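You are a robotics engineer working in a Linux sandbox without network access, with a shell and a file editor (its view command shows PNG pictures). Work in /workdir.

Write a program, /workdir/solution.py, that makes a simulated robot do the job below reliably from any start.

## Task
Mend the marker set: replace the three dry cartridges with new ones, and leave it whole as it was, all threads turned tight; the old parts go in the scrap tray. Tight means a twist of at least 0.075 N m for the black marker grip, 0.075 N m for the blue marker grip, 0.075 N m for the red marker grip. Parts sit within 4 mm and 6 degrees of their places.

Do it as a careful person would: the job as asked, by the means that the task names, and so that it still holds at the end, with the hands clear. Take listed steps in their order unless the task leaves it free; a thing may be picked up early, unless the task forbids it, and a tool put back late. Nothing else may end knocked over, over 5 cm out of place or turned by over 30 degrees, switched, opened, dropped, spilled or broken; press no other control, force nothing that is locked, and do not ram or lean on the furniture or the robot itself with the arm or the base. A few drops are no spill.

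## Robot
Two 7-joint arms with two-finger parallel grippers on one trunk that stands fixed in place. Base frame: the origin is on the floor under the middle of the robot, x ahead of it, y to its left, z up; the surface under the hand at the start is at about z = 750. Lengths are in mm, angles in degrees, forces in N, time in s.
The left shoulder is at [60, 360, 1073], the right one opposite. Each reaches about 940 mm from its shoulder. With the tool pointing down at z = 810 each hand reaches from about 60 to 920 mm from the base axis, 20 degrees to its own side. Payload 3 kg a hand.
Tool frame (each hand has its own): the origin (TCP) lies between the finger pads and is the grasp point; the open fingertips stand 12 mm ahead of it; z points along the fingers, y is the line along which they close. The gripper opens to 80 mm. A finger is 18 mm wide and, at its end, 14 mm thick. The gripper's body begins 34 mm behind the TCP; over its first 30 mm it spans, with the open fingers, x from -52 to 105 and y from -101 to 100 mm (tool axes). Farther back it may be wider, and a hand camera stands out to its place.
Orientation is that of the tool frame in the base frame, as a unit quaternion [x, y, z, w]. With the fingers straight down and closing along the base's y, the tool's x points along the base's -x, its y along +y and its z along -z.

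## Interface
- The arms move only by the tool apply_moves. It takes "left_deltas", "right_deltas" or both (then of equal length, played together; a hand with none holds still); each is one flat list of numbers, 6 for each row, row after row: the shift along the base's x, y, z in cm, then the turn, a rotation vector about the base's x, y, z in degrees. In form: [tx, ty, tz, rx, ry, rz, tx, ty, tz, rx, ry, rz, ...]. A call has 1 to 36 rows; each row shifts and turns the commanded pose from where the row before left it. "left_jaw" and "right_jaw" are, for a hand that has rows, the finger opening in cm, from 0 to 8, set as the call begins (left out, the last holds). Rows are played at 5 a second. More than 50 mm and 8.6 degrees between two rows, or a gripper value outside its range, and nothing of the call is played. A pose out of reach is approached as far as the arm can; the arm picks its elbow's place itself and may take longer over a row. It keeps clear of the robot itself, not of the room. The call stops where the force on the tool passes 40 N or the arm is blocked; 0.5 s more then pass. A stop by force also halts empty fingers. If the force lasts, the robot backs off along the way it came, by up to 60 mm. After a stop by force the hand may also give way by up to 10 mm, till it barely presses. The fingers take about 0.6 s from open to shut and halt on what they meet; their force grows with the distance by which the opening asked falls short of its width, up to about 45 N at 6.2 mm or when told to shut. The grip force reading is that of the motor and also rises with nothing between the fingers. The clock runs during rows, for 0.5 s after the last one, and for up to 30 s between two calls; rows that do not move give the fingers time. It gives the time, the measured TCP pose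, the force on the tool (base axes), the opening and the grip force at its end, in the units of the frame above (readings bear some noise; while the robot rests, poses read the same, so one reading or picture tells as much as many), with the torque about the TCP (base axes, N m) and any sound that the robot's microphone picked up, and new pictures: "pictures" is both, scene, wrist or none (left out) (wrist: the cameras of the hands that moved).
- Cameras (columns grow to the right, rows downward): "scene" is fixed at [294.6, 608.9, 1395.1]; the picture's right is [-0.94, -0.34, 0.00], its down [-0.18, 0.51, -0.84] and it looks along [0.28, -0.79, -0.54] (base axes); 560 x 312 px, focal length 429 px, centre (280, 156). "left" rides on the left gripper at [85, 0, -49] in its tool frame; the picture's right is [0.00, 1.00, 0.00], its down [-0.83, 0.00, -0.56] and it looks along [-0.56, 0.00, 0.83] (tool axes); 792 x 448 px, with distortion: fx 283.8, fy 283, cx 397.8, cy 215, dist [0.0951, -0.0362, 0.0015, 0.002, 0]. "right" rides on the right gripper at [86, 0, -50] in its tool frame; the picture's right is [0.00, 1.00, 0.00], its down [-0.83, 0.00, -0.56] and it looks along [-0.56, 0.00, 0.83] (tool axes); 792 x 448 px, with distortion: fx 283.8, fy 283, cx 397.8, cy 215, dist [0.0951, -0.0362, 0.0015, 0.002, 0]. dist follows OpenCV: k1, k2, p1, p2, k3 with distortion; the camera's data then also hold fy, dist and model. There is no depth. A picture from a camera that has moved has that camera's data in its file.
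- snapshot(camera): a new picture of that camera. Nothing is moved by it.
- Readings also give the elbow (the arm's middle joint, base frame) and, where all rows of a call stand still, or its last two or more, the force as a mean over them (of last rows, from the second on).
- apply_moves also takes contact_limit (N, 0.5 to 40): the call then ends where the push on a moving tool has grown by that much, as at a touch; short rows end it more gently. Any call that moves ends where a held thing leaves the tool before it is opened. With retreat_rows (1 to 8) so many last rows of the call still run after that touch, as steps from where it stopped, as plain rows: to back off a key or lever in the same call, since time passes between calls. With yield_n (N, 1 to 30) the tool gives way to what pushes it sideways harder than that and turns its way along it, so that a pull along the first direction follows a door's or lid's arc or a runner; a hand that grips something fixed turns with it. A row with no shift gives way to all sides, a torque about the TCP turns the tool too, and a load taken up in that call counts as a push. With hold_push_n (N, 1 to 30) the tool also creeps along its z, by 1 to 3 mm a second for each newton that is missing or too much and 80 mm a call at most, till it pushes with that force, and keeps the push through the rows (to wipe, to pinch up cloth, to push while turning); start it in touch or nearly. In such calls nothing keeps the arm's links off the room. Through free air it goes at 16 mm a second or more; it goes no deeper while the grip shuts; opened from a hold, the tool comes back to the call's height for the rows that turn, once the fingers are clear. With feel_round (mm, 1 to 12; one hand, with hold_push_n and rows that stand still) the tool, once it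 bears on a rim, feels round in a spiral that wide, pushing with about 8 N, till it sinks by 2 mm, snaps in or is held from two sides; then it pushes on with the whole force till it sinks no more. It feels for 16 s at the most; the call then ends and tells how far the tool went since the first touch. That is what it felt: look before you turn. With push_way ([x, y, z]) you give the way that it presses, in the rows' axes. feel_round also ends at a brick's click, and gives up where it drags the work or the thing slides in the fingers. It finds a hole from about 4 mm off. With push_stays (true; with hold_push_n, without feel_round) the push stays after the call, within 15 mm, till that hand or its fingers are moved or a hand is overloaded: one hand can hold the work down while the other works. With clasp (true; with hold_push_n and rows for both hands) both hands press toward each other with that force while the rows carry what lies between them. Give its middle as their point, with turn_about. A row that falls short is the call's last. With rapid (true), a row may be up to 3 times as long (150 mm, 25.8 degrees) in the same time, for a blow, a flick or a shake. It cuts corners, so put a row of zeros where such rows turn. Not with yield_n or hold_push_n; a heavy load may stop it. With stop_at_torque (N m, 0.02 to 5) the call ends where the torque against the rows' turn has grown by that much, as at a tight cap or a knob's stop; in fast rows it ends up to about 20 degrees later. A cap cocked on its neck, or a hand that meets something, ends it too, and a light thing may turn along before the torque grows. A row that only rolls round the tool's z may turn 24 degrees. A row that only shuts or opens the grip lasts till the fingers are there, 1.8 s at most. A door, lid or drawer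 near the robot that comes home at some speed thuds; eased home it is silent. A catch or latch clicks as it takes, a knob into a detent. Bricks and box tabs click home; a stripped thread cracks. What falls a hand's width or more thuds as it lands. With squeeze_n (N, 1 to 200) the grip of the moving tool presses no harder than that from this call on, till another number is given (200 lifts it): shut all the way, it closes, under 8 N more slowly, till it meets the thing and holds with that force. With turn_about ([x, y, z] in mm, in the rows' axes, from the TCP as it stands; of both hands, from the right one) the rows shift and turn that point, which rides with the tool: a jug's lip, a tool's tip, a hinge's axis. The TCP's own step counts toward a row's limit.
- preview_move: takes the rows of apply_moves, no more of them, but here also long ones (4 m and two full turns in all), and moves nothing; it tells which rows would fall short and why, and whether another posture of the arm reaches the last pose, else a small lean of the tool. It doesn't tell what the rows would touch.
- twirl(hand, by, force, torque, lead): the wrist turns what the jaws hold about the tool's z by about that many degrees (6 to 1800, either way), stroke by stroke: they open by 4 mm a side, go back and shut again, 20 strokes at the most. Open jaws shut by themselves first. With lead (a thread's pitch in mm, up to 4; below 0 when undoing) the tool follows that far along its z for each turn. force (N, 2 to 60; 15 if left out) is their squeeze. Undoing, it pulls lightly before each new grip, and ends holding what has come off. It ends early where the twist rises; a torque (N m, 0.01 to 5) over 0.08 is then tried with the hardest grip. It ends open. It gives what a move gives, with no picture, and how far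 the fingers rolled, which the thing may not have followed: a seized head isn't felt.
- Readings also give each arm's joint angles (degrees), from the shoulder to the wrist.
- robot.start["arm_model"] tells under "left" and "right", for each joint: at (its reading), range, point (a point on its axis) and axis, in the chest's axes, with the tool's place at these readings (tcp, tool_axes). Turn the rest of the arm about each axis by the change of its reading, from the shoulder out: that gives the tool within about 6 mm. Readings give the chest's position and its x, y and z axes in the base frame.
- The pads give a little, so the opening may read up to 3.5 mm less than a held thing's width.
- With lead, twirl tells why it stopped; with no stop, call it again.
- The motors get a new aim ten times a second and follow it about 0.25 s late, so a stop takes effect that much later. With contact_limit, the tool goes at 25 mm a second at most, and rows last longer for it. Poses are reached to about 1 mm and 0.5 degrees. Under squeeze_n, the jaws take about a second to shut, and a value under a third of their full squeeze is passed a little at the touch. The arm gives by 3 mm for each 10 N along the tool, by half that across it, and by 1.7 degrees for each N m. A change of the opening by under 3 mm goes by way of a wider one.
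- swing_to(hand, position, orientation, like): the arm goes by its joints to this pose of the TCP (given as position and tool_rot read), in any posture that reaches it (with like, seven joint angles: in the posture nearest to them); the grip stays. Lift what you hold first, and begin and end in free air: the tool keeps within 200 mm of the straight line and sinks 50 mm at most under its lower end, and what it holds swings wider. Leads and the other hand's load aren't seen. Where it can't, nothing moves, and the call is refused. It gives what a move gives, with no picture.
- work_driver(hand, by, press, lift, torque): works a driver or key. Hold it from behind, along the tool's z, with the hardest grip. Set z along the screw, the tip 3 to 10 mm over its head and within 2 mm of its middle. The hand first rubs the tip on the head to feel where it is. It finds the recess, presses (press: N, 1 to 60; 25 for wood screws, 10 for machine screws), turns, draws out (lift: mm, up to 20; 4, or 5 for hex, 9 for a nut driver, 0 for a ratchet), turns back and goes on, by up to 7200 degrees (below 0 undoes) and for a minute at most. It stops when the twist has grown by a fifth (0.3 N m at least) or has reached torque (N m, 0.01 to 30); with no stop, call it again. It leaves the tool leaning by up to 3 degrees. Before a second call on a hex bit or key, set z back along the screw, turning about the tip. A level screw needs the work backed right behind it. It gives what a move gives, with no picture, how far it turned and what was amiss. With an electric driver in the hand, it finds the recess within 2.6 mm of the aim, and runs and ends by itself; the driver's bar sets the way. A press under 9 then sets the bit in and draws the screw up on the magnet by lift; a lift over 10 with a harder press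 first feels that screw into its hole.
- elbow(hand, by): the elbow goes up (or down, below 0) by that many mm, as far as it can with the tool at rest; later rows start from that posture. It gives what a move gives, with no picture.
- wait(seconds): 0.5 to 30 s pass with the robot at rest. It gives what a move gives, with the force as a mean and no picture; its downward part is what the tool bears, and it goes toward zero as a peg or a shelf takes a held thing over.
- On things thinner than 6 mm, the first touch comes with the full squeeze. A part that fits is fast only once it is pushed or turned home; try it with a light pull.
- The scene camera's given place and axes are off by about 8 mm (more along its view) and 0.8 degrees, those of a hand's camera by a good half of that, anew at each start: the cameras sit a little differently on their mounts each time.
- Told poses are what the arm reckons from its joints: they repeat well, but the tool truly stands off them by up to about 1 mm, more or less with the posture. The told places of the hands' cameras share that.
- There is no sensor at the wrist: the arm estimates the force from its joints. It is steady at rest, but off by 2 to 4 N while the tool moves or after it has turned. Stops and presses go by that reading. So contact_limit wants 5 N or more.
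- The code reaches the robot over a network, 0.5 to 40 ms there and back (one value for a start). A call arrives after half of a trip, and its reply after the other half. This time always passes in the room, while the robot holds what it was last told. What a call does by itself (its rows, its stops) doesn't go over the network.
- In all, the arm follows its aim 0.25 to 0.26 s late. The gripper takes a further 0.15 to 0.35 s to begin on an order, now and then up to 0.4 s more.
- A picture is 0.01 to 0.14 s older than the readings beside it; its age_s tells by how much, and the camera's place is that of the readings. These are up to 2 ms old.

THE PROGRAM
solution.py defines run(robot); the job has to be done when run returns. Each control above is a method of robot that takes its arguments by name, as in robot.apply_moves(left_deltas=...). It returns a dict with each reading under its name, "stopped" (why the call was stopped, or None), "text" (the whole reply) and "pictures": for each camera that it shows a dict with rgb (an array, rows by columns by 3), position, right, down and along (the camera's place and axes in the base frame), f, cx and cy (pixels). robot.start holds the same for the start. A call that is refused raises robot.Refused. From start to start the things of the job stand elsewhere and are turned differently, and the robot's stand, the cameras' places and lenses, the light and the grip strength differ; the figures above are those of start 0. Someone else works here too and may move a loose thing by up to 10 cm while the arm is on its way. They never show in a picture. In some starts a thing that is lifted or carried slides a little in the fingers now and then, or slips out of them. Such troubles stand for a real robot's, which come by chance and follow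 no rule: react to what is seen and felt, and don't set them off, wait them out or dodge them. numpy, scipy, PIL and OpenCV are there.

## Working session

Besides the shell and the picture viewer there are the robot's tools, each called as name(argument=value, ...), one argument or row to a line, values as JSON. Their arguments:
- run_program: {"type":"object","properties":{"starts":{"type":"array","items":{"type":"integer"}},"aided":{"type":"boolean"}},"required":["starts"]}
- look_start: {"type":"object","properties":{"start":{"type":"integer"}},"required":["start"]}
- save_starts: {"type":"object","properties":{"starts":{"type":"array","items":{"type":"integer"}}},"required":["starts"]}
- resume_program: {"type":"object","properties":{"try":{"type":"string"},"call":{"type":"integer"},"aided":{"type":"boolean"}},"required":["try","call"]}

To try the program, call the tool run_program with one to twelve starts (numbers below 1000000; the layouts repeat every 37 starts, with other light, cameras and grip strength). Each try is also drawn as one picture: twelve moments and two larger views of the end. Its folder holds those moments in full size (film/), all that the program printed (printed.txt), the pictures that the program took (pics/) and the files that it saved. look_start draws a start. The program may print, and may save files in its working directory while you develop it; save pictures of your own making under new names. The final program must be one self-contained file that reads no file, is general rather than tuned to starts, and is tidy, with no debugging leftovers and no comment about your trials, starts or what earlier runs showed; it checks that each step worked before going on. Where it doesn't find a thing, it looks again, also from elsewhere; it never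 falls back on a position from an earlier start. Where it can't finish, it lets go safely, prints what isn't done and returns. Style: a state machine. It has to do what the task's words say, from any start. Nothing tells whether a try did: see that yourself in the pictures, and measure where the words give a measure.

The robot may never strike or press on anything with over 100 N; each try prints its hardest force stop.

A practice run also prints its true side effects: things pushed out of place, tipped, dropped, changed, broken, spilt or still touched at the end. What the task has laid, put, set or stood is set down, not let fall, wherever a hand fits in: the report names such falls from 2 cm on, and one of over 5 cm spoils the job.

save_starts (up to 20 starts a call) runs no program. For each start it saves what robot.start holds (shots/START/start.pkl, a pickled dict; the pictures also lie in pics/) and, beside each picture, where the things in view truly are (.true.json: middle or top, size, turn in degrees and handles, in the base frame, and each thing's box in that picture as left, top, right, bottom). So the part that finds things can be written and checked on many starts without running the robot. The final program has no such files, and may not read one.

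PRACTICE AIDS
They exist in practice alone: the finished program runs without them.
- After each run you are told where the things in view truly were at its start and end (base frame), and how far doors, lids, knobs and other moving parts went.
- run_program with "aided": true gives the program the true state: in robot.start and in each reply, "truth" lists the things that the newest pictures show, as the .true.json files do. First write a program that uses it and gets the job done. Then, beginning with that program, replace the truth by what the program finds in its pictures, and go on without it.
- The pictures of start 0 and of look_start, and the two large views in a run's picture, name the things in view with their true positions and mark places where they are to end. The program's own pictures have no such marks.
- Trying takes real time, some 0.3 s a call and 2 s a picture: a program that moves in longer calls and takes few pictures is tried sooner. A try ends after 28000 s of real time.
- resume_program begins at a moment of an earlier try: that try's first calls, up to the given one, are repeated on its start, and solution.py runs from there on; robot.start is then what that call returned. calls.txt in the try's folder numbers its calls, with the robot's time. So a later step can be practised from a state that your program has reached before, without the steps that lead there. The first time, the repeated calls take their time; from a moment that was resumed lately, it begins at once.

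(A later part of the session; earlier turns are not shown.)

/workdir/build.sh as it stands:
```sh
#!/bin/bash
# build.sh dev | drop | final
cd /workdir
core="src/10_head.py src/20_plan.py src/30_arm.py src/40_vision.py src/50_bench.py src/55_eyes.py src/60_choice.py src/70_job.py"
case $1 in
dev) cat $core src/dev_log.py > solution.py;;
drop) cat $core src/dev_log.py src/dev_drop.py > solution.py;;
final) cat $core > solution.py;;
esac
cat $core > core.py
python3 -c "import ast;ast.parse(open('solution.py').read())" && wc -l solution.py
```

```bash
cd /workdir && cat src/55_eyes*
```

```text
# ------------------------------------------------------------------------------------------------- finding the things

WORK_AREA, WORK_REACH, MOVE_REACH = np.array([620.0, 0.0, TABLE_GUESS]), 420.0, 300.0
WIDE = (16.0, 6.0, 3.0)
ALL_ORDERS = tuple(permutations((-SOCKET_PITCH, 0.0, SOCKET_PITCH)))
NO_MATCH = Match(None, None, 0.0, 0.0)


def round_contrasts(shapes, lowest=0.0):
    """What a stack of round shapes looks like: each one against what is beside it, and against the next one."""
    contrasts, bands = [], []
    for shape in shapes:
        colour, low = shape.colour.replace("grey", "white"), max(shape.low, lowest)
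        heights = np.linspace(low, shape.high, 3 + int((shape.high - low) / 25))[1:-1]
        beside = 1.5 * (np.abs(shape.outline).max() + 2.0) * heading(np.arange(0, 360, 90))
        contrasts += [(colour, z * UP, z * UP + side) for z in heights for side in beside]
        bands.append((colour, heights * UP[:, None]))
    for (lower, below), (upper, above) in zip(bands, bands[1:]):
        contrasts += [(lower, below[:, -1], above[:, 0]), (upper, above[:, 0], below[:, -1])] * 3
    return contrasts


def flat_contrasts(half, height, colour):
    """What the top of a box looks like: just inside its sides against just outside."""
    contrasts = []
    for out, along in (((1, 0), (0, 1)), ((-1, 0), (0, 1)), ((0, 1), (1, 0)), ((0, -1), (1, 0))):
        for share in (-0.7, -0.25, 0.25, 0.7):
            point = np.append(half * (out + share * np.array(along)), height)
            contrasts.append((colour, point - 7.0 * np.append(out, 0), point + 9.0 * np.append(out, 0)))
    return contrasts


def best_match(matches):
    return max(matches, key=lambda match: match.support, default=NO_MATCH)


def is_good(match, support=0.42, count=25.0):
    return match.support > support and match.count > count


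def median_of(layers):
    """The median over the first axis, without NaNs; NaN where there is no value."""
    return np.ma.median(np.ma.masked_invalid(layers), axis=0).filled(np.nan)


class Eyes:
    """Keeps the bench up to date from pictures.  To see is to look at the known place, to search is to look round."""

    def __init__(self, bench):
        self.bench = bench

    def spot(self, match):
        return Spot(at_height(match.place.p, self.bench.table), bearing(match.place.axes[:, 0]))

    def fit_flat(self, views, shapes, spot, others=(), slack=1.0, reaches=(12.0, 3.0)):
        def arrange(change):
            return Place(spot.p + change[:3], turned(spot.yaw + change[3])), [view.camera for view in views]

        return fit(views, shapes, arrange, (4.0, 4.0, slack, 2.0), others, reaches)

    def fit_stick(self, views, stick, place):
        """An upright stick may shift; one that lies may also turn, and one that leans on something may do so more or less."""
        lying, others = place.axes[2, 2] < 0.95, self.bench.bodies(skip=stick)
        spread = (4.0, 4.0, 4.0, 5.0, 6.0) if lying and abs(place.axes[2, 2]) > 0.1 else (4.0, 4.0, 0.7, 5.0, 1.0)
        middle, level = to_world(place, stick.length / 2 * UP), unit(np.cross(UP, place.axes[:, 2]))

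        def arrange(change):
            axes = rotation(change[3] * UP + change[4] * level) @ place.axes if lying else place.axes
            return Place(middle + change[:3] - stick.length / 2 * axes[:, 2], axes), [view.camera for view in views]

        return fit(views, stick.shapes, arrange, spread[:5 if lying else 3], others)

    # ---- the holder with the markers, and the table

    def holder_in(self, view, orders):
        """The best match of the holder, with the markers' sockets, that agrees with a red and a blue marker."""
        bench, found, matches = self.bench, [], []
        area = (bench.holder.p, MOVE_REACH) if bench.holder else (WORK_AREA, WORK_REACH)
        for marker in bench.markers[:2]:
            barrel, _, *above = marker.shapes()
            shapes = [barrel] + above[:2] * (marker.grip.place == "barrel")
            found.append(scan([view], round_contrasts(shapes, HOLDER_TOP), *area, [np.eye(3)]))
        for (_, red), (_, blue) in product(*found):
            yaw = wrap(bearing(blue.p - red.p) - 90.0, 180.0)
            left = heading(yaw + 90.0)
            for sockets in orders:
                if abs((blue.p - red.p) @ left - (sockets[1] - sockets[0])) < 10.0:
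                    spot = Spot((red.p + blue.p - (sockets[0] + sockets[1]) * left) / 2, yaw)
                    matches.append((self.fit_flat([view], bench.holder_shapes(sockets), spot, slack=10.0, reaches=WIDE), sockets))
        return max((pair for pair in matches if is_good(pair[0], 0.45, 60.0)), key=lambda pair: pair[0].support, default=None)

    def search_holder(self, views, orders=ALL_ORDERS):
        """Gives the views that agree on the order of the markers, each with the holder's place as it shows there."""
        found = [(view, *pair) for view in views if (pair := self.holder_in(view, orders))]
        if not found:
            return []
        order = max(orders, key=lambda o: sum(match.support for _, match, sockets in found if sockets == o))
        found = [(view, match) for view, match, sockets in found if sockets == order]
        for marker, socket in zip(self.bench.markers, order):
            marker.socket = socket
        self.set_holder(best_match(match for _, match in found))
        return found

    def set_holder(self, match):
        self.bench.holder = self.spot(match)
        self.bench.settle_sticks()

    def calibrate(self, arm, views):
        """Learns how the hand's camera sits, and the table's height, from views of the holder from several sides."""
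        bench, found = self.bench, self.search_holder(views)
        if len(found) < 2:
            return False
        yaw, spread = bench.holder.yaw, np.array([8.0, 8.0, 3.0, 4.0, 4.0, 9.0])
        terms = np.vstack([np.hstack([np.eye(3), -view.told.axes]) for view, _ in found])
        gaps = np.concatenate([match.place.p - bench.holder.p for _, match in found])
        rough = np.linalg.solve(terms.T @ terms + np.diag(spread ** -2), terms.T @ gaps)

        def error(change):
            return np.append(rough[3:] + change[3:6], change[6:9])

        def arrange(change):
            return Place(bench.holder.p + rough[:3] + change[:3], turned(yaw + change[9])), [v.mounted(error(change)) for v in views]

        match = fit(views, bench.holder_shapes(), arrange, (*spread, 0.6, 0.6, 0.6, 3.0), reaches=WIDE)
        if not is_good(match, 0.65):
            return False
        arm.camera_error, bench.table = error(match.change), match.place.p[2]
        self.set_holder(match)
        return True

    def see_holder(self, views):
        bench = self.bench
        match = self.fit_flat(views, bench.holder_shapes(), bench.holder, bench.bodies(skip=bench.holder))
        if is_good(match, 0.45, 100.0):
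            self.set_holder(match)
        return is_good(match, 0.45, 100.0)

    def map_table(self, views):
        """Marks as bare where the table looks, in most views, as it does round the holder."""
        bench, line = self.bench, np.arange(-MOVE_REACH, MOVE_REACH, MAP_STEP)
        points = bench.holder.p + np.stack([*np.meshgrid(line, line, indexing="ij"), np.zeros((len(line),) * 2)], -1)
        ring = np.abs(gap_to(points, bench.holder_block()) - 20.0) < 10.0
        layers, bodies = [], bench.bodies()
        for view in views:
            colours = np.log(view.colours(points) + 5.0)
            colours[ring] = np.where(hidden(bodies, view.camera.p, points[ring])[:, None], np.nan, colours[ring])
            layers.append(colours - median_of(colours[ring]))
        look = cv2.blur(np.nan_to_num(median_of(layers), nan=9.0), (3, 3))
        bare = ((np.abs(look[..., 0] - look[..., 2]) < 0.1) & (np.abs(look.mean(-1)) < 0.6)).astype(np.uint8)
        bare = cv2.medianBlur(bare, 5)
        _, patches = cv2.connectedComponents(bare)
        table = patches == np.argmax(np.bincount(patches[ring], bare[ring]))
        room = cv2.distanceTransform(np.pad(table[1:-1, 1:-1], 1).astype(np.uint8), cv2.DIST_L2, 5)
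        bench.table_map = TableMap(points[0, 0], MAP_STEP * room)

    def shows_cartridge(self, view, marker):
        """Whether the white body of a dry cartridge shows over the barrel's mouth."""
        foot = at_height(view.tool.p, self.bench.table)
        front = unit(at_height(view.camera.p - foot, 0.0))

        def whiteness(radius, heights):
            points = [foot + radius * front + side * np.cross(UP, front) + z * UP for z in heights for side in (-2, 0, 2)]
            return np.median(likeness(view.colours(np.array(points)), "white"))

        return whiteness(INK_BODY, MOUTH + np.array([3, 4, 5])) - whiteness(BARREL_RADIUS, (50, 56, 62)) > 1.0

    # ---- the tray and the block of new cartridges

    def search_flat(self, views, shapes, contrasts, others):
        turns = [turned(yaw) for yaw in np.arange(-90.0, 90.0, 10.0)]
        guesses = scan(views, contrasts, self.bench.by_holder(60.0, 0.0), MOVE_REACH, turns, most=6)
        matches = [Match(place, None, 0.0, 0.0) for _, place in guesses]
        for _ in range(3):
            matches = [self.fit_flat(views, shapes, self.spot(match), others, reaches=WIDE) for match in matches]
        return best_match(matches)

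    def carry_along(self, place, old, new):
        """Moves the sticks in this place as their tray or block has moved."""
        turn = turned(wrap(new.yaw - old.yaw, 180.0))
        for stick in self.bench.sticks:
            if stick.place == place:
                stick.foot, stick.axis = new.p + turn @ (stick.foot - old.p), turn @ stick.axis

    def see_tray(self, views, search=False):
        bench = self.bench
        match = self.fit_flat(views, TRAY_SHAPES, bench.tray, bench.bodies()) if bench.tray else NO_MATCH
        if search and not is_good(match, 0.62):
            match = self.search_flat(views, TRAY_SHAPES, flat_contrasts(TRAY_HALF, TRAY_RIM, "white"), bench.bodies())
        if is_good(match, 0.62):
            self.carry_along("tray", bench.tray or self.spot(match), self.spot(match))
            bench.tray = self.spot(match)
        return is_good(match, 0.62)

    def see_block(self, views, search=False):
        bench = self.bench
        others = bench.bodies(skip=bench.ink_block)
        match = self.fit_flat(views, BLOCK_SHAPES, bench.ink_block, others) if bench.ink_block else NO_MATCH
        if search and not is_good(match, 0.5):
            match = best_match([match, self.search_flat(views, BLOCK_SHAPES, flat_contrasts(BLOCK_HALF, BLOCK_TOP, "wood"), others)])
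        if is_good(match, 0.35):
            self.carry_along("block", bench.ink_block or self.spot(match), self.spot(match))
            bench.ink_block = self.spot(match)
        return is_good(match, 0.35)

    # ---- grips and cartridges

    def is_free(self, stick, match):
        """Whether no other stick is known to be where the match puts this one."""
        own = to_world(match.place, np.linspace(0.15, 0.85, 8)[:, None] * stick.length * UP)
        for other in self.bench.sticks:
            if other is not stick and other.place not in ("hand", "lost") and (other.kind == "grip") == (stick.kind == "grip"):
                along = np.clip((own - other.foot) @ other.axis, 0.0, other.length)
                if np.median(np.linalg.norm(own - other.foot - along[:, None] * other.axis, axis=1)) < 1.3 * stick.radius:
                    return False
        return True

    def best_guess(self, views, stick, guesses):
        """Colours and outline both count."""
        fits = [(score, self.fit_stick(views, stick, place)) for score, place in guesses]
        fits = [(score + match.support, match) for score, match in fits if self.is_free(stick, match)]
        return max(fits, key=lambda pair: pair[0], default=(0.0, NO_MATCH))[1]

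    def search_upright(self, views, stick, middle, reach, allowed=None, lowest=0.0):
        contrasts = round_contrasts(stick.shapes, lowest)
        return self.best_guess(views, stick, scan(views, contrasts, middle, reach, [np.eye(3)], allowed))

    def search_lying(self, views, stick, middle, reach, allowed, slope=0.0):
        """The stick's lower end rests at the middle's height; its top is the upper end if the slope is positive."""
        half, (run, rise, _) = stick.length / 2 * UP, heading(slope)
        contrasts = [(colour, a - half, b - half) for colour, a, b in round_contrasts(stick.shapes)]
        turns = [leaning(run * way + rise * UP) for way in heading(np.arange(0.0, 360.0, 8.0))]
        guesses = scan(views, contrasts, middle + stick.radius * UP + abs(rise) * half, reach, turns, allowed, most=30)
        return self.best_guess(views, stick, [(score, place._replace(p=to_world(place, -half))) for score, place in guesses])

    def search_in_block(self, views, stick):
        return self.search_upright(views, stick, self.bench.ink_block.p + INK_FOOT * UP, 65.0, lowest=BLOCK_TOP - INK_FOOT)

    def search_in_tray(self, views, stick):
        tray = self.bench.tray
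        inside = Block(*tray, TRAY_HALF, 0.0, np.inf)

        def allowed(points, axes):
            return np.max([gap_to(points + way * stick.length / 2 * axes[:, 2], inside) for way in (1, -1)], 0) < -TRAY_WALL - 1.5

        return self.search_lying(views, stick, tray.p + TRAY_FLOOR * UP, 55.0, allowed)

    def note(self, stick, match, place):
        if is_good(match):
            stick.foot, stick.axis, stick.place = match.place.p, match.place.axes[:, 2], place
        return is_good(match)

    def see_scrap(self, views):
        """Finds all cartridges in the tray anew, since one rolls against another; gives those that show."""
        laid = [stick for stick in self.bench.sticks if stick.place == "tray"]
        for stick in laid:
            stick.place = "lost"
        shown = [stick for stick in laid if self.note(stick, self.search_in_tray(views, stick), "tray")]
        for stick in laid:
            stick.place = "tray"
        return shown

    def see_stick(self, views, stick):
        """Refreshes the place of the stick, and of what it stands in; False if it is not there."""
        if stick.place == "barrel" and self.see_holder(views) and stick.kind == "dry":
            return True
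        if stick.place == "block" and not self.see_block(views):
            return False
        if stick.place == "tray":
            return self.see_tray(views) and stick in self.see_scrap(views)
        return self.note(stick, self.fit_stick(views, stick, stick.body().place), stick.place)

    def search_stick(self, views, stick):
        """Looks for a loose stick wherever it may have got to.  An unlikely place has to fit better."""
        bench, middle = self.bench, self.bench.by_holder(40.0, 0.0)

        def stands(points, _):
            return np.abs(bench.height_over_ground(points)) < 2.0

        def rests(points, axes):
            along = np.linspace(-0.45, 0.45, 6) * stick.length
            gaps = np.array([bench.height_over_ground(points + by * axes[:, 2]) for by in along]) - stick.radius
            return (gaps.min(0) > -6.0) & (gaps[:3].min(0) < 7.0) & (gaps[3:].min(0) < 7.0)

        found = [(self.best_guess(views, stick, [(0.0, Place(bench.seat(stick), np.eye(3)))]), "barrel", 0.0)]
        if bench.tray:
            found.append((self.search_in_tray(views, stick), "tray", 0.0))
        for height in (0.0, HOLDER_TOP, BLOCK_TOP):
            found.append((self.search_upright(views, stick, middle + height * UP, MOVE_REACH, stands), "table", 0.0))
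        for height, slope, doubt in ((0.0, 0.0, 0.0), (HOLDER_TOP - 1.0, 0.0, 0.05), (0.0, 22.0, 0.2), (0.0, -22.0, 0.2)):
            found.append((self.search_lying(views, stick, middle + height * UP, MOVE_REACH, rests, slope), "table", doubt))
        match, place, doubt = max(found, key=lambda item: item[0].support - item[2])
        return match.support - doubt > 0.5 and self.note(stick, match, place)

    def search_all(self, views):
        """Finds anew whatever is not where it was; gives the names of the things that do not show."""
        bench, missing = self.bench, []
        order = tuple(marker.socket for marker in bench.markers)
        if not (self.see_holder(views) or self.search_holder(views, [order]) and self.see_holder(views)):
            missing.append("holder")
        if not self.see_tray(views, search=True):
            missing.append("scrap tray")
        block_shows = self.see_block(views, search=True)
        for stick in bench.sticks:
            if stick.place == "lost" or stick.place in ("block", "table") and not self.see_stick(views, stick):
                stick.place = "lost"
                in_block = stick.kind == "new" and block_shows and self.note(stick, self.search_in_block(views, stick), "block")
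                if not (in_block or stick.given_up or self.search_stick(views, stick)):
                    missing.append(stick.name)
        return missing

    # ---- what a hand holds

    def fit_held(self, view, stick, hold):
        """The stick can shift along the pads and turn between them.  Blur may make it look thicker or thinner."""
        def arrange(change):
            turn, swell = view.tool.axes @ rotation((change[4], change[3], 0.0)), 1.0 + change[5] / stick.radius
            return Place(view.tool.p + turn @ (hold.foot + change[:3]), leaning(turn @ hold.axis) * (swell, swell, 1.0)), [view.camera]

        return fit([view], stick.shapes, arrange, (1.2, 0.5, 3.0, 3.0, 0.7, 0.25), reaches=(8.0, 3.0))

    def see_held(self, view, stick, hold):
        """How the stick sits in the fingers, unless it shows end-on.  An unexpected hold has to fit clearly better."""
        if unit(view.arm.eye) @ hold.axis > 0.9:
            return hold
        best = first = self.fit_held(view, stick, hold)
        if first.support < 0.8:
            for slide, turn in product(np.arange(-16, 21, 4), (0, -5, 5, -10, 10, -17, 17)):
                axes = rotation((0.0, turn, 0.0))
                match = self.fit_held(view, stick, Hold(axes @ (hold.foot - slide * hold.axis), axes @ hold.axis))
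                shown = min(1.0, match.count / (0.8 * first.count + 1.0))
                best = best_match([best, match._replace(support=match.support * shown - 0.08 - 0.005 * (abs(slide) + abs(turn) / 2))])
        if not is_good(best, 0.3):
            return hold
        return Hold(to_local(view.tool, best.place.p), best.place.axes[:, 2] @ view.tool.axes)
```

```bash
cd /workdir && cat src/60_choice* src/dev_drop.py src/dev_log.py; ls runs
```

```text
# ------------------------------------------------------------------------------------------- choosing poses and routes

YAWS = np.arange(-100.0, 241.0, 10.0)
GRIP_OPENING, INK_OPENING, LET_GO_OPENING = 33.0, 27.0, 20.0
HALF_STROKE, SHOW_HEIGHT = 130.0, 128.0
# The angles between fingers and stick at which it may be taken, each with a cost.
UPRIGHT_ANGLES = {"grip": {0: 0.0},
                  "dry": {-70: 0.0, -62: 0.0, -54: 0.5, -46: 1.0, 25: 1.0, 32: 0.5, 40: 0.0, 48: 0.0},
                  "new": {angle: (angle / 25) ** 2 for angle in range(0, 46, 5)}}
LYING_ANGLES = {"grip": {-68: 1.0, 48: 1.0, 55: 0.0, 62: 0.0, -90: 20.0, 90: 20.0},
                "dry": {-70: 1.0, 55: 2.0, 70: 1.0, -90: 0.0, 90: 0.0},
                "new": {-68: 8.0, 46: 0.0, 52: 1.0, 60: 4.0, -90: 20.0, 90: 20.0}}
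Choice = namedtuple("Choice", "cost arm pose hold", defaults=[None])


def held_at(angle, along, beyond=0.0):
    """The hold of a stick that is upright when the hand's tilt equals the angle.

    The TCP is level with the point at along from its foot; its axis passes beyond the TCP, toward the fingertips.
    """
    c, s, _ = heading(angle)
    axis = -np.array([s, 0.0, c])
    return Hold(beyond * np.sign(s) * np.array([-c, 0.0, s]) - along * axis, axis)


def angle_of(hold):
    return np.degrees(np.arctan2(-hold.axis[0], -hold.axis[2]))


def is_crosswise(hold):
    return abs(angle_of(hold)) > 80.0


def along_of(hold):
    return -hold.foot @ hold.axis


def swung(hold, by):
    """The hold with the stick turned about the tool's z."""
    return Hold(*(turned(by) @ v for v in hold))


def is_end_on(stick, hold):
    """Whether this is a grip with its cap just under the palm, which then passes as closely over the other caps."""
    return stick.kind == "grip" and abs(angle_of(hold)) < 30.0


def holds_for(stick):
    """The ways to hold the stick, each with a cost.

    The fingertips stay above what a lying stick rests on.  From straight above it may be taken anywhere, and askew:
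    the closing fingers then swing it into line.
    """
    if stick.upright:
        return [(held_at(angle, stick.hold), cost) for angle, cost in UPRIGHT_ANGLES[stick.kind].items()]
    holds = []
    for angle, cost in LYING_ANGLES[stick.kind].items():
        beyond = np.abs(heading(angle)[:2]) @ (FINGER_HALF, FINGERTIP) + 1.0 - stick.radius
        alongs = (LYING_GRIP_HOLD, 14.0) if stick.kind == "grip" else (INK_HOLD - 3.0, 60.0, 35.0, 12.0)
        ways = product(alongs, (0, -20, 20, -40, 40)) if abs(angle) == 90 else [(alongs[0], 0)]
        holds += [(swung(held_at(angle, along, beyond), skew), cost + (alongs[0] - along) / 12 + (skew / 8) ** 2) for along, skew in ways]
    return holds


def pose_for(hold, foot, yaw, lean=0.0):
    """The pose that brings the held stick's foot there, its top leaning away from the camera's side by lean."""
    tilt = angle_of(hold) - lean + np.zeros_like(yaw)
    return Pose(foot - tool_axes(yaw, tilt) @ hold.foot, yaw, tilt)


def pose_on(stick, hold, yaw):
    """The pose, near this yaw, in which the hand has this hold of the stick where it is."""
    if stick.upright:
        return pose_for(hold, stick.foot, yaw)
    yaw = yaw + wrap(bearing(stick.axis) + bearing(hold.axis) - yaw, 180.0)
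    return pose_for(hold, stick.foot, yaw, np.degrees(np.arctan2(heading(yaw) @ stick.axis, stick.axis[2])))


def opening_for(stick, hold):
    return (GRIP_OPENING if stick.kind == "grip" else INK_OPENING) + 24.0 * abs(hold.axis[1])


def closed(hold):
    """The hold once the fingers have swung the stick into line."""
    return swung(hold, -wrap(bearing(hold.axis), 180.0))


def stick_skin(stick, hold):
    across = np.cross(hold.axis, (0.0, 1.0, 0.0))
    ring = [stick.radius * (c * across + s * np.array([0.0, 1.0, 0.0])) for c, s, _ in heading(np.arange(0, 360, 45))]
    return np.array([hold.foot + along * hold.axis + r for along in np.linspace(0, stick.length, 9) for r in ring])


def best_of(choices):
    return min(choices, key=lambda choice: choice.cost)


class Planner:
    """Picks the hand and the pose for each step: within easy reach and clear of everything else."""

    def __init__(self, bench, arms):
        self.bench, self.arms, self.refused = bench, arms, []

    def cheapest(self, arm, poses, opening, blocks, lift, extra=0.0, tips=True):
        """The best of these poses for a hand that comes down on it from lift above.

        Without tips, the fingertips may come right down to what is under them.
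        """
        cost = np.maximum(arm.strain(poses), arm.strain(raised(poses, lift))) + extra
        for choice in self.refused:
            alike = (np.abs(poses.yaw - choice.pose.yaw) < 12.0) & (np.abs(poses.tilt - choice.pose.tilt) < 5.0)
            cost += 4 * HOPELESS * (choice.arm is arm) * alike * (np.linalg.norm(poses.p - choice.pose.p, axis=-1) < 30.0)
        near, skin = np.flatnonzero(cost < HOPELESS), hand_skin(opening)
        if len(near):
            gap = arm.clearance(Pose(*(v[near] for v in poses)), skin[tips | (skin[:, 2] < 1.0)], blocks, self.bench.table)
            cost[near] += excess(12, gap, 4) + excess(4, gap, 0.25)
        best = np.argmin(cost)
        return Choice(cost[best], arm, Pose(*(v[best] for v in poses)))

    def seating(self, arm, stick, hold):
        """The best pose that puts the held stick into or onto its marker."""
        grip = stick.kind == "grip"
        poses = pose_for(hold, self.bench.seat(stick), arm.side * YAWS)
        blocks = self.bench.blocks(skip=stick.marker.sticks if grip else [stick], trim=8.0 * is_end_on(stick, hold))
        return self.cheapest(arm, poses, GRIP_OPENING if grip else LET_GO_OPENING, blocks, 50.0 if grip else 100.0)

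    def screwing(self, grip, way):
        """The start of a stroke that has the middle of the wrist's range half way: way 1 undoes, -1 tightens."""
        p, choices = grip.foot + GRIP_HOLD * UP, []
        for arm in self.arms:
            middle = Pose(p, bearing(p - arm.shoulder) + 45.0 * arm.side, 0.0)
            cost = float(arm.strain(raised(middle, 60.0))) + np.linalg.norm(p - arm.shoulder) / 1000
            cost += 4 * HOPELESS * any(choice.arm is arm for choice in self.refused)
            choices.append(Choice(cost, arm, middle._replace(yaw=middle.yaw - way * HALF_STROKE), held_at(0.0, GRIP_HOLD)))
        return best_of(choices)

    def showing(self, arm, pose, hold):
        """A pose like this one, above everything, from which the held stick's foot shows against the holder's top."""
        bench, axes = self.bench, tool_axes(*pose[1:])
        to_eye = axes @ (arm.eye - hold.foot - 8.0 * hold.axis)
        patch = np.array([(x, y, 0.0) for x in (-12, 0, 12) for y in (-12, 0, 12)])
        bodies, options = bench.bodies(), []
        for spot in bench.by_holder(*grid(np.arange(-20, 13, 8), np.arange(-77, 78, 7)), HOLDER_TOP):
            eye = spot + to_eye * (1 + (SHOW_HEIGHT - HOLDER_TOP) / to_eye[2])
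            option = pose._replace(p=eye - axes @ arm.eye)
            flaws = hidden(bodies, eye, spot + patch).sum() + np.sum(gap_to(spot + patch - UP, bench.holder_block()) > 0)
            options.append((flaws + np.linalg.norm((option.p - pose.p)[:2]) / 100 + arm.strain(option) / 5, option))
        return min(options, key=lambda option: option[0])[1]

    def parking(self, arm, grip, hold):
        """The best place to stand the grip: on bare table, if possible just before its marker."""
        bench = self.bench
        ahead, left = grid(np.arange(-100, 121, 4), np.arange(-240, 241, 8))
        feet = bench.by_holder(ahead, left)
        extra = np.hypot((ahead + 60) / 8, (left - 1.4 * grip.marker.socket) / 30) + excess(24, bench.bare_round(feet), 2)
        for block in bench.blocks(skip=[grip]):
            extra += excess(55 if block.radius == GRIP_RADIUS else 26, gap_to(feet, block), 3)
        spot, yaw = grid(np.argsort(extra)[:150], np.arange(-30, 31, 15) + bench.holder.yaw)
        return self.cheapest(arm, pose_for(hold, feet[spot.astype(int)], yaw), GRIP_OPENING,
                             bench.blocks(skip=[grip], trim=8.0), 120.0, extra[spot.astype(int)])

    def laying(self, arm, stick, hold):
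        """The best pose that lays the held stick on roomy, bare table, as flat as can be and its top toward the robot."""
        bench, blocks, way = self.bench, self.bench.blocks(skip=[stick]), np.copysign(1.0, angle_of(hold))
        middles = bench.by_holder(*grid(np.arange(-40, 181, 20), np.arange(-260, 261, 20)), stick.radius)
        extra = excess(stick.length / 2 + 20, bench.bare_round(middles), 5) + arm.strain(Pose(middles, 0.0, 0.0))
        extra += excess(130, np.min([gap_to(at_height(middles, bench.table), block) for block in blocks], 0), 40)
        spot, slope, whole_turns = grid(np.argsort(extra)[:40], (0, 15, 30, 45), (-360, 0, 360))
        middles, extra = middles[spot.astype(int)], extra[spot.astype(int)] + (slope / 10) ** 2
        top = unit(at_height(arm.shoulder - middles, 0.0))
        poses = pose_for(hold, middles - top * stick.length / 2, bearing(way * top) + whole_turns, way * (90.0 - slope))
        return self.cheapest(arm, poses, opening_for(stick, hold), blocks, 120.0, extra, tips=False)

    def scrapping(self, arm, stick, hold):
        """The best pose that lays the held cartridge in the tray, its foot on the floor and its top a little above."""
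        tray, way = self.bench.tray, np.sign(angle_of(hold))
        turn, slope, lane = grid(np.arange(-360, 361, 15), (14, 18, 22, 30, 45), np.arange(-27, 28, 9))
        yaw = wrap(tray.yaw, 180.0) + turn
        along, across = np.abs(heading(turn)[:, :2]).T
        room = np.array(TRAY_HALF) - TRAY_WALL - 5.0
        fits = ((INK_LENGTH / 2 * along + INK_RADIUS * across < room[0])
                & (np.abs(lane) + INK_LENGTH / 2 * across + INK_RADIUS * along < room[1]))
        yaw, slope, lane, across = yaw[fits], slope[fits], lane[fits], across[fits]
        middle = at_height(tray.p, self.bench.table + TRAY_FLOOR + INK_RADIUS) + lane[:, None] * heading(tray.yaw + 90.0)
        half = way * heading(yaw) * INK_LENGTH / 2
        extra = ((slope - 14) / 5) ** 2 + ((27 - np.abs(lane)) / 27) ** 2 + (across / 0.5) ** 2
        for other in self.bench.sticks:
            if other.place == "tray":
                gaps = [gap_to(middle + share * half, other.block()) for share in np.linspace(-1, 1, 7)]
                extra += excess(14, np.maximum(np.min(gaps, axis=0), 0), 2.5)
        poses = pose_for(hold, middle - half + 3.5 * UP, yaw, way * (90.0 - slope))
        return self.cheapest(arm, poses, LET_GO_OPENING, self.bench.blocks(skip=[stick]), 110.0, extra)

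    def fetching(self, stick):
        """The best grasp, counting what it then costs to set the stick down."""
        grasps, best = [], Choice(np.inf, None, None)
        for arm, (hold, extra) in product(self.arms, holds_for(stick)):
            poses = pose_on(stick, hold, arm.side * YAWS[::1 if stick.upright else 8])
            blocks = self.bench.blocks(skip=[stick], trim=8.0 * is_end_on(stick, hold))
            grasps.append(self.cheapest(arm, poses, opening_for(stick, hold), blocks, 100.0, extra, stick.upright)._replace(hold=hold))
        for grasp in sorted(grasps, key=lambda choice: choice.cost):
            if grasp.cost < min(best.cost, HOPELESS):
                onward = self.scrapping if stick.kind == "dry" else self.laying if is_crosswise(grasp.hold) else self.seating
                best = best_of([best, grasp._replace(cost=grasp.cost + onward(grasp.arm, stick, closed(grasp.hold)).cost)])
        return best

    def routes(self, arm, goal, skin):
        """Ways to the goal, best first: up, across above everything, and down."""
        here, blocks, found = arm.aim, self.bench.blocks() if self.bench.holder else [], []
        inward = unit(at_height(arm.shoulder - (here.p + goal.p) / 2, 0.0))
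        for pull, straighten in ((0, False), (70, False), (0, True), (70, True), (150, True)):
            for height in self.bench.table + np.arange(130.0, 400.0, 15.0):
                first, last = (end._replace(p=at_height(end.p, max(end.p[2], height))) for end in (here, goal))
                via = [first._replace(tilt=0.0), last._replace(tilt=0.0)] if straighten else [between(first, last, 0.5)]
                via = [pose._replace(p=pose.p + pull * inward) for pose in via]
                crossing = stacked([first] + steps_along(first, via + [last], 20.0))
                if arm.clearance(crossing, skin, blocks, self.bench.table + INK_FOOT + INK_LENGTH).min() > 12.0:
                    path = [first, *via, last, goal]
                    poses = steps_along(here, path)
                    found.append((arm.strain(stacked(poses)).max() + 0.15 * len(poses), path))
                    break
        return [path for _, path in sorted(found, key=lambda route: route[0])]


# Practice only: opens the fingers now and then while a thing is lifted or carried, to exercise the recovery.
_DROP = {}


def _toss(job, rng):
    bench, arm = job.bench, job.arm
    spots = bench.by_holder(*grid(np.arange(-40, 181, 20), np.arange(-260, 261, 20)))
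    room = np.minimum(np.min([gap_to(spots, b) for b in bench.blocks(skip=[job.stick])], 0), 1.2 * bench.bare_round(spots))
    for _ in range(300):
        k = rng.choice(np.argsort(-room)[:25])
        lean, yaw = rng.choice([-30, 30]), arm.side * rng.uniform(-90, 230)
        pose = pose_for(job.hold, spots[k] + 12 * UP - np.sign(lean) * heading(yaw) * job.stick.length * 0.4, yaw, lean)
        one = stacked([pose])
        if arm.strain(one)[0] < 6 and arm.clearance(one, hand_skin(45), bench.blocks(skip=[job.stick]), bench.table)[0] > 8:
            if job.try_travel(job.above(pose, 80), [pose]):
                arm.move(pose)
                arm.open(45)
                arm.move(job.above(pose, 80))
                arm.shut(22)
                print("TOSS", end=" ")
                job.check_load()


def _apply(self, **k):
    job, h = _JOB[0], "left" if "left_deltas" in k else "right"
    if not _DROP:
        rng = np.random.default_rng(int(abs(np.sum(self.start["left_position"]) * 1000) + self.start["pictures"]["scene"]["rgb"].sum()) % 2 ** 31)
        events = {}
        for kind, nth in _KINDS:
            for colour in rng.permutation(COLOURS)[:rng.choice(_HOW_MANY)]:
                lift = {"grip": (15, 45), "dry": (60, 85), "new": (20, 45)}[kind]
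                how = rng.choice(["lift", "carry", "toss"], p=_SHARES)
                events[colour, kind, nth] = (how, rng.uniform(*lift) if how == "lift" else rng.uniform(10, 90))
        _DROP.update(events=events, last=None, rng=rng)
    if job.hold is None:
        _DROP["last"] = None
        return self._r.apply_moves(**k)
    stick = job.stick
    if _DROP["last"] is None:
        _DROP["last"] = job.arm.pose.p.copy()
    key = (stick.marker.colour, stick.kind, 1 + (stick.kind == "grip" and stick.marker.new.place == "barrel"))
    event = _DROP["events"].get(key)
    rows = np.array(k[h + "_deltas"]).reshape(-1, 6)
    if event is None or "contact_limit" in k or "pictures" in k or h + "_jaw" in k:
        return self._r.apply_moves(**k)
    way = job.arm.pose.p - _DROP["last"] + 10 * np.cumsum(rows[:, :3], 0)
    past = np.flatnonzero((way[:, 2] if event[0] == "lift" else np.hypot(way[:, 0], way[:, 1])) > event[1])
    if not len(past):
        return self._r.apply_moves(**k)
    del _DROP["events"][key]
    if event[0] == "toss":
        _toss(job, _DROP["rng"])
        raise Stuck("no toss")
    n = past[0]
    if n:
        self._r.apply_moves(**{h + "_deltas": rows[:n].ravel().tolist()})
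    self._r.apply_moves(**{h + "_deltas": rows[n:n + 2].ravel().tolist(), h + "_jaw": (job.arm.width + 7) / 10})
    if not (stick.kind == "grip" and event[0] == "lift" and event[1] % 2 < 1):
        self._r.apply_moves(**{h + "_deltas": [0, 0, 2.5, 0, 0, 0]})
    o = self._r.apply_moves(**{h + "_deltas": [0] * 12, h + "_jaw": 0})
    o["stopped"] = f"DROP {event[0]} {event[1]:.0f}"
    return o


_KINDS, _HOW_MANY, _SHARES = (("grip", 1), ("dry", 1), ("new", 1), ("grip", 2)), (1,), (0.35, 0.0, 0.65)
_Rec._apply = _apply


import pickle as _pickle, time as _time, traceback as _tb, sys as _sys
np.set_printoptions(precision=1, suppress=True, linewidth=200)


class _Rec:
    def __init__(self, robot):
        self._r, self.start, self.Refused, self.log, self.n = robot, robot.start, robot.Refused, [], 0
        self.t, self.seen = 0, {}
        self.log.append(("start", {}, self._pack(robot.start), "", 0))

    def _pack(self, o):
        o = dict(o)
        if o.get("pictures"):
            o["pictures"] = {k: dict(p, rgb=cv2.imencode(".png", p["rgb"])[1]) for k, p in o["pictures"].items()}
        return o

    def _apply(self, **k):
        return self._r.apply_moves(**k)

    def __getattr__(self, name):
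        def call(**k):
            t0 = _time.time()
            o = (self._apply if name == "apply_moves" else getattr(self._r, name))(**k)
            o["real"] = _time.time() - t0
            self.n += 1
            f, tags = _sys._getframe(1), []
            while f is not None:
                if isinstance(f.f_locals.get("self"), Job):
                    tags.append(f.f_code.co_name)
                    job = f.f_locals["self"]
                f = f.f_back
            tag = "/".join(t for t in tags[::-1] if t not in ("run", "g"))
            if tags and job.stick is not None:
                tag = job.stick.marker.colour + "." + job.stick.kind + ":" + tag
            self.log.append((name, k, self._pack(o), tag, self.n))
            self.t = o.get("t", self.t)
            if o.get("pictures"):
                for th in o.get("truth") or []:
                    if th["name"] in ("scrap tray", "refill holder", "cartridge holder"):
                        was, key = self.seen.setdefault(th["name"], th), "centre" if "centre" in th else "top"
                        if key in was and np.linalg.norm(np.subtract(was[key], th[key])) > 3.5:
                            print(f"  #{self.n} {tag} MOVED {th['name']} {was[key]} {was['yaw']} -> {th[key]} {th['yaw']}")
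                            self.seen[th["name"]] = th
            extra = [l for l in o["text"].split("\n") if not l.startswith(("left", "right", "chest", "t:", "stopped", "every row", "stops so far"))]
            if name == "preview_move":
                if "every row" not in o["text"]:
                    print("P", end="")
            elif name != "elbow" and (o.get("stopped") or extra) and not any(w in str(o.get("stopped")) for w in ("changed by as much", "rose to the torque")):
                h = k.get("hand") or ("left" if "left_deltas" in k else "right")
                st = str(o.get("stopped") or "").replace("the force on the tool changed by as much as was asked; the commanded pose now lies on the row's line, as far along as the tool got", "TOUCH")
                print(f"  #{self.n} t={o.get('t')} {tag} {st[:90]} {extra or ''} p={o.get(h + '_position')} w={o.get(h + '_grip_width')}")
            return o
        return call


_JOB = []
_init = Job.__init__


def _new_init(self, robot):
    _JOB[:] = [self]
    _init(self, robot)


Job.__init__ = _new_init
_search_all = Eyes.search_all


def _sa(self, views):
    import copy
    arms = _JOB[0].arms
    _SEARCH.append((_REC[0].n, copy.deepcopy(self.bench), [v.n for v in views], {a.name: a.camera_error for a in arms}))
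    lost = [s for s in self.bench.sticks if s.place == "lost"]
    out = _search_all(self, views)
    if _JOB[0].surveyed:
        for s in lost:
            print(f"[found {s.name} {s.place} mid {np.round(s.middle) if s.foot is not None else None} axis {np.round(s.axis, 2).tolist()}]", end=" ")
    return out


_SEARCH = []
Eyes.search_all = _sa
_vinit = View.__init__


def _vi(self, picture, arm):
    _vinit(self, picture, arm)
    self.n = (_REC[0].n, arm.name)


View.__init__ = _vi
_run = run
_REC = []
for _s in State:
    if hasattr(Job, _s.name.lower()) and _s.name != "CHOOSE":
        def _wrap(f, name):
            def g(self):
                print(f"{name[:4]}.{self.stick.marker.colour[:3] + self.stick.kind[0] if self.stick else ''}#{_REC[0].n}", end=" ")
                return f(self)
            g.__name__ = f.__name__
            return g
        setattr(Job, _s.name.lower(), _wrap(getattr(Job, _s.name.lower()), _s.name))


_LOW = {}


def _watch(name):
    f = getattr(Eyes, name)
    def g(self, *a, **k):
        m = f(self, *a, **k)
        what = next((x.name for x in a if isinstance(x, Stick)), None) or {id(TRAY_SHAPES): "tray", id(BLOCK_SHAPES): "block"}.get(id(a[1]), "holder")
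        _FITS.append((_REC[0].n, name, what, len(a[0]) if isinstance(a[0], list) else 1, round(m.support, 2), round(m.count), np.round(m.change, 1), m.place.p, m.place.axes[:, 2]))
        return m
    setattr(Eyes, name, g)


_FITS = []
for _n in ("fit_flat", "fit_stick"):
    _watch(_n)
_see_held = Eyes.see_held


def _sh(self, view, stick, hold):
    new = _see_held(self, view, stick, hold)
    d = (new.foot - hold.foot) @ tool_axes(0.0, angle_of(hold)).T
    _FITS.append((_REC[0].n, "held", stick.name, 1, 0, 0, np.round(d, 1), new.foot, new.axis))
    if np.linalg.norm(d) > 3.2 or new is hold:
        print(f"[held {stick.name} #{_REC[0].n} {np.round(d, 1)} turn {angle_of(new) - angle_of(hold):.1f}]", end=" ")
    return new


Eyes.see_held = _sh


def run(robot):
    rec = _Rec(robot)
    _REC[:] = [rec]
    t0 = _time.time()
    try:
        _run(rec)
    except Exception:
        print(_tb.format_exc()[-900:])
        try:
            rec.apply_moves(right_deltas=[0] * 12, left_deltas=[0] * 12, pictures="both")
        except Exception as e:
            print(e)
    print(f"calls {rec.n} robot time {rec.t} real {_time.time() - t0:.0f} cpu {_time.process_time():.0f}")
    _pickle.dump(rec.log, open("log.pkl", "wb"))
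    _pickle.dump(_FITS, open("fits.pkl", "wb"))
    def plain(b):
        tup = lambda v: None if v is None else tuple(v)
        return dict(table=b.table, holder=tup(b.holder), tray=tup(b.tray), ink_block=tup(b.ink_block), table_map=tup(b.table_map),
                    markers=[(m.socket, m.loose) for m in b.markers], sticks=[(s.place, s.foot, s.axis) for s in b.sticks])
    _pickle.dump([(n, plain(b), v, c) for n, b, v, c in _SEARCH], open("search.pkl", "wb"))
003_start0
004_start0
005_start0
006_start0
007_start0
008_start0
009_start0
010_start0
011_start0
012_start1
012_start19
012_start2
012_start6
013_start0
013_start12
013_start19
013_start3
013_start6
013_start7
014_start1
014_start10
014_start11
014_start12
014_start13
014_start2
014_start3
014_start4
014_start5
014_start7
014_start8
014_start9
015_start0
015_start1
015_start2
015_start3
016_start14
016_start15
016_start16
016_start17
016_start18
016_start19
016_start20
016_start21
016_start22
016_start23
016_start24
016_start25
017_start37
017_start38
017_start39
017_start40
017_start41
017_start42
018_start43
018_start44
018_start45
018_start46
018_start47
018_start48
```

View /workdir/v/a.png

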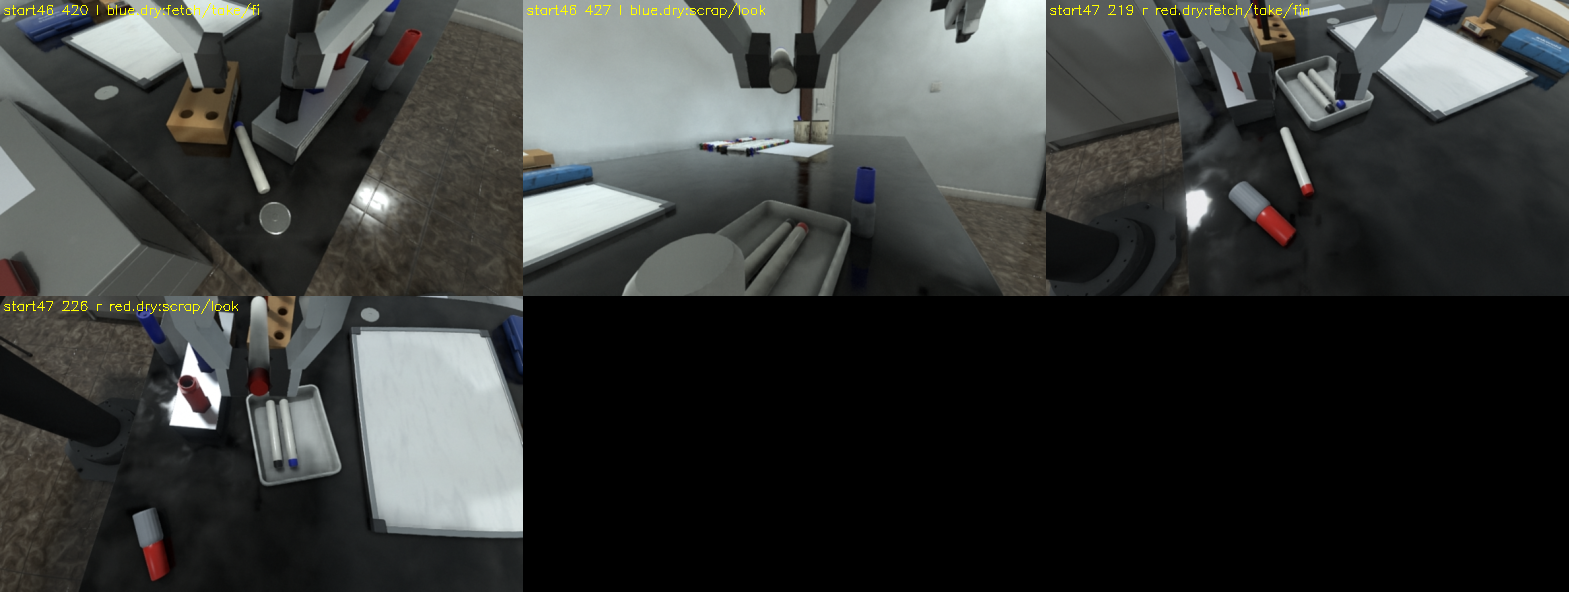

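```bash
cd /workdir && ./build.sh dev && cat lg.py sh.py fl.py && ls runs/018_start44 && cat runs/018_start44/printed.txt | head -40
```

```text
1823 solution.py
import pickle,glob,sys,cv2,numpy as np
def load(run):
    d=(glob.glob(f"/workdir/runs/{run}") or glob.glob(f"/workdir/runs/{run}*"))[0]
    return pickle.load(open(d+'/log.pkl','rb'))
def pic(o,h):
    p=dict(o['pictures'][h]); p['rgb']=cv2.imdecode(p['rgb'],1); return p
def hand(k): return 'left' if 'left_deltas' in k else 'right'
if __name__=='__main__':
    L=load(sys.argv[1]); a,b=int(sys.argv[2]),int(sys.argv[3]); h='right'
    for name,k,o,tag,n in L[a:b+1]:
        if name=='preview_move': continue
        if name=='apply_moves': h=hand(k)
        r=np.array(k.get(h+'_deltas',[0]*6)).reshape(-1,6)
        opt={x.replace(h+'_',''):v for x,v in k.items() if 'deltas' not in x}
        print(n,tag.replace('g/',''),f"t={o['t']}",h[0],len(r),(r.sum(0)*[10,10,10,1,1,1]).round(1).tolist(),opt,o[h+'_position'],'F',o[h+'_wrist_force'],'M',o[h+'_moment'],'w',o[h+'_grip_width'],o[h+'_grip_force'],'j7',o[h+'_joint angles'][6],'STOP' if o['stopped'] else '')
"""python3 sh.py RUN pattern [RUN pattern ...]  -> v/a.png; pattern = regex on 'n tag' or comma list of call numbers"""
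import sys,os,re
from lg import *
crop=os.environ.get('CROP'); Z=float(os.environ.get('Z',1)); NC=int(os.environ.get('NC',2)); G=float(os.environ.get('G',1))
T=[]
for run,pat in zip(sys.argv[1::2],sys.argv[2::2]):
    for name,k,o,tag,n in load(run):
        if not o.get('pictures'): continue
        if (str(n) in pat.split(',')) if pat[0].isdigit() else re.search(pat,tag):
            for h in o['pictures']:
                if h=='scene' and not os.environ.get('SCENE'): continue
                im=pic(o,h)['rgb'][:,:,::-1]
                im=cv2.rotate(im,cv2.ROTATE_180) if h!='scene' else cv2.resize(im,(792,448))
                if crop:
                    x0,y0,x1,y1=map(int,crop.split(',')); im=im[y0:y1,x0:x1]
                im=cv2.resize(im,None,fx=Z,fy=Z,interpolation=cv2.INTER_CUBIC if Z>1 else cv2.INTER_AREA)
                if G!=1: im=(255*(im/255.)**G).astype(np.uint8)
                cv2.putText(im,f'{run[-7:]} {n} {h[0]} {tag[:22]}',(3,14),0,.45,(0,255,255),1); T.append(im)
print(len(T))
while len(T)%NC: T.append(T[0]*0)
cv2.imwrite('v/a.png',np.vstack([np.hstack(T[i:i+NC]) for i in range(0,len(T),NC)]))
import pickle,sys,glob,numpy as np
np.set_printoptions(precision=1,suppress=True,linewidth=200)
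F=pickle.load(open(glob.glob(f'runs/{sys.argv[1]}')[0]+'/fits.pkl','rb')); a,b=int(sys.argv[2]),int(sys.argv[3])
for f in F:
    if a<=f[0]<=b and (len(sys.argv)<5 or f[3]>=int(sys.argv[4])): print(*f[:6],f[6],f[7],np.round(f[8],2))
calls.txt
film
film.png
fits.pkl
log.pkl
pics
printed.txt
search.pkl
solution.py
SURV.#0 UNSC.blag#31 PARK.blag#56 UNSC.blug#66 PARK.blug#89 TOSS park: the blue grip has slipped out of the fingers
RECO.blug#96 [found blue grip table mid [ 602. -194.  763.] axis [0.44, 0.9, -0.01]] UNSC.redg#108 PARK.redg#134 park: there is no table under the red grip
RECO.redg#139 PARK.redg#149 FETC.blad#159 SCRA.blad#167 FETC.blud#177 SCRA.blud#185 TOSS scrap: the dry blue cartridge has slipped out of the fingers
RECO.blud#193 [found dry blue cartridge table mid [ 680. -200.  758.] axis [-0.47, 0.88, 0.01]] FETC.blud#204 SCRA.blud#212 FETC.redd#222 SCRA.redd#230 FETC.blan#240 INSE.blan#250 FETC.blun#259 INSE.blun#269 FETC.redn#278   #286 t=535.1 red.new:fetch/move DROP lift 27  p=[726.6, 131.1, 912.8] w=0.0
fetch: the new red cartridge has slipped out of the fingers
RECO.redn#286 [found new red cartridge block mid [724. 131. 805.] axis [0.0, 0.0, 1.0]] FETC.redn#297 INSE.redn#305 FETC.blug#314 FIT.blug#322 [held blue grip #325 [0. 0. 0.] turn 0.0] TIGH.blug#331 FETC.blag#359   #370 t=688.8 black.grip:fetch/move DROP lift 38  p=[566.9, 148.1, 859.9] w=0.0
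fetch: the black grip has slipped out of the fingers
RECO.blag#370 [found black grip table mid [568. 147. 787.] axis [0.0, 0.0, 1.0]] FETC.blag#381 FIT.blag#388 TIGH.blag#397 FETC.redg#427 FIT.redg#435 TIGH.redg#444 INSP.#474 red marker: mended
blue marker: mended
black marker: mended
calls 486 robot time 923.8 real 1554 cpu 165
```

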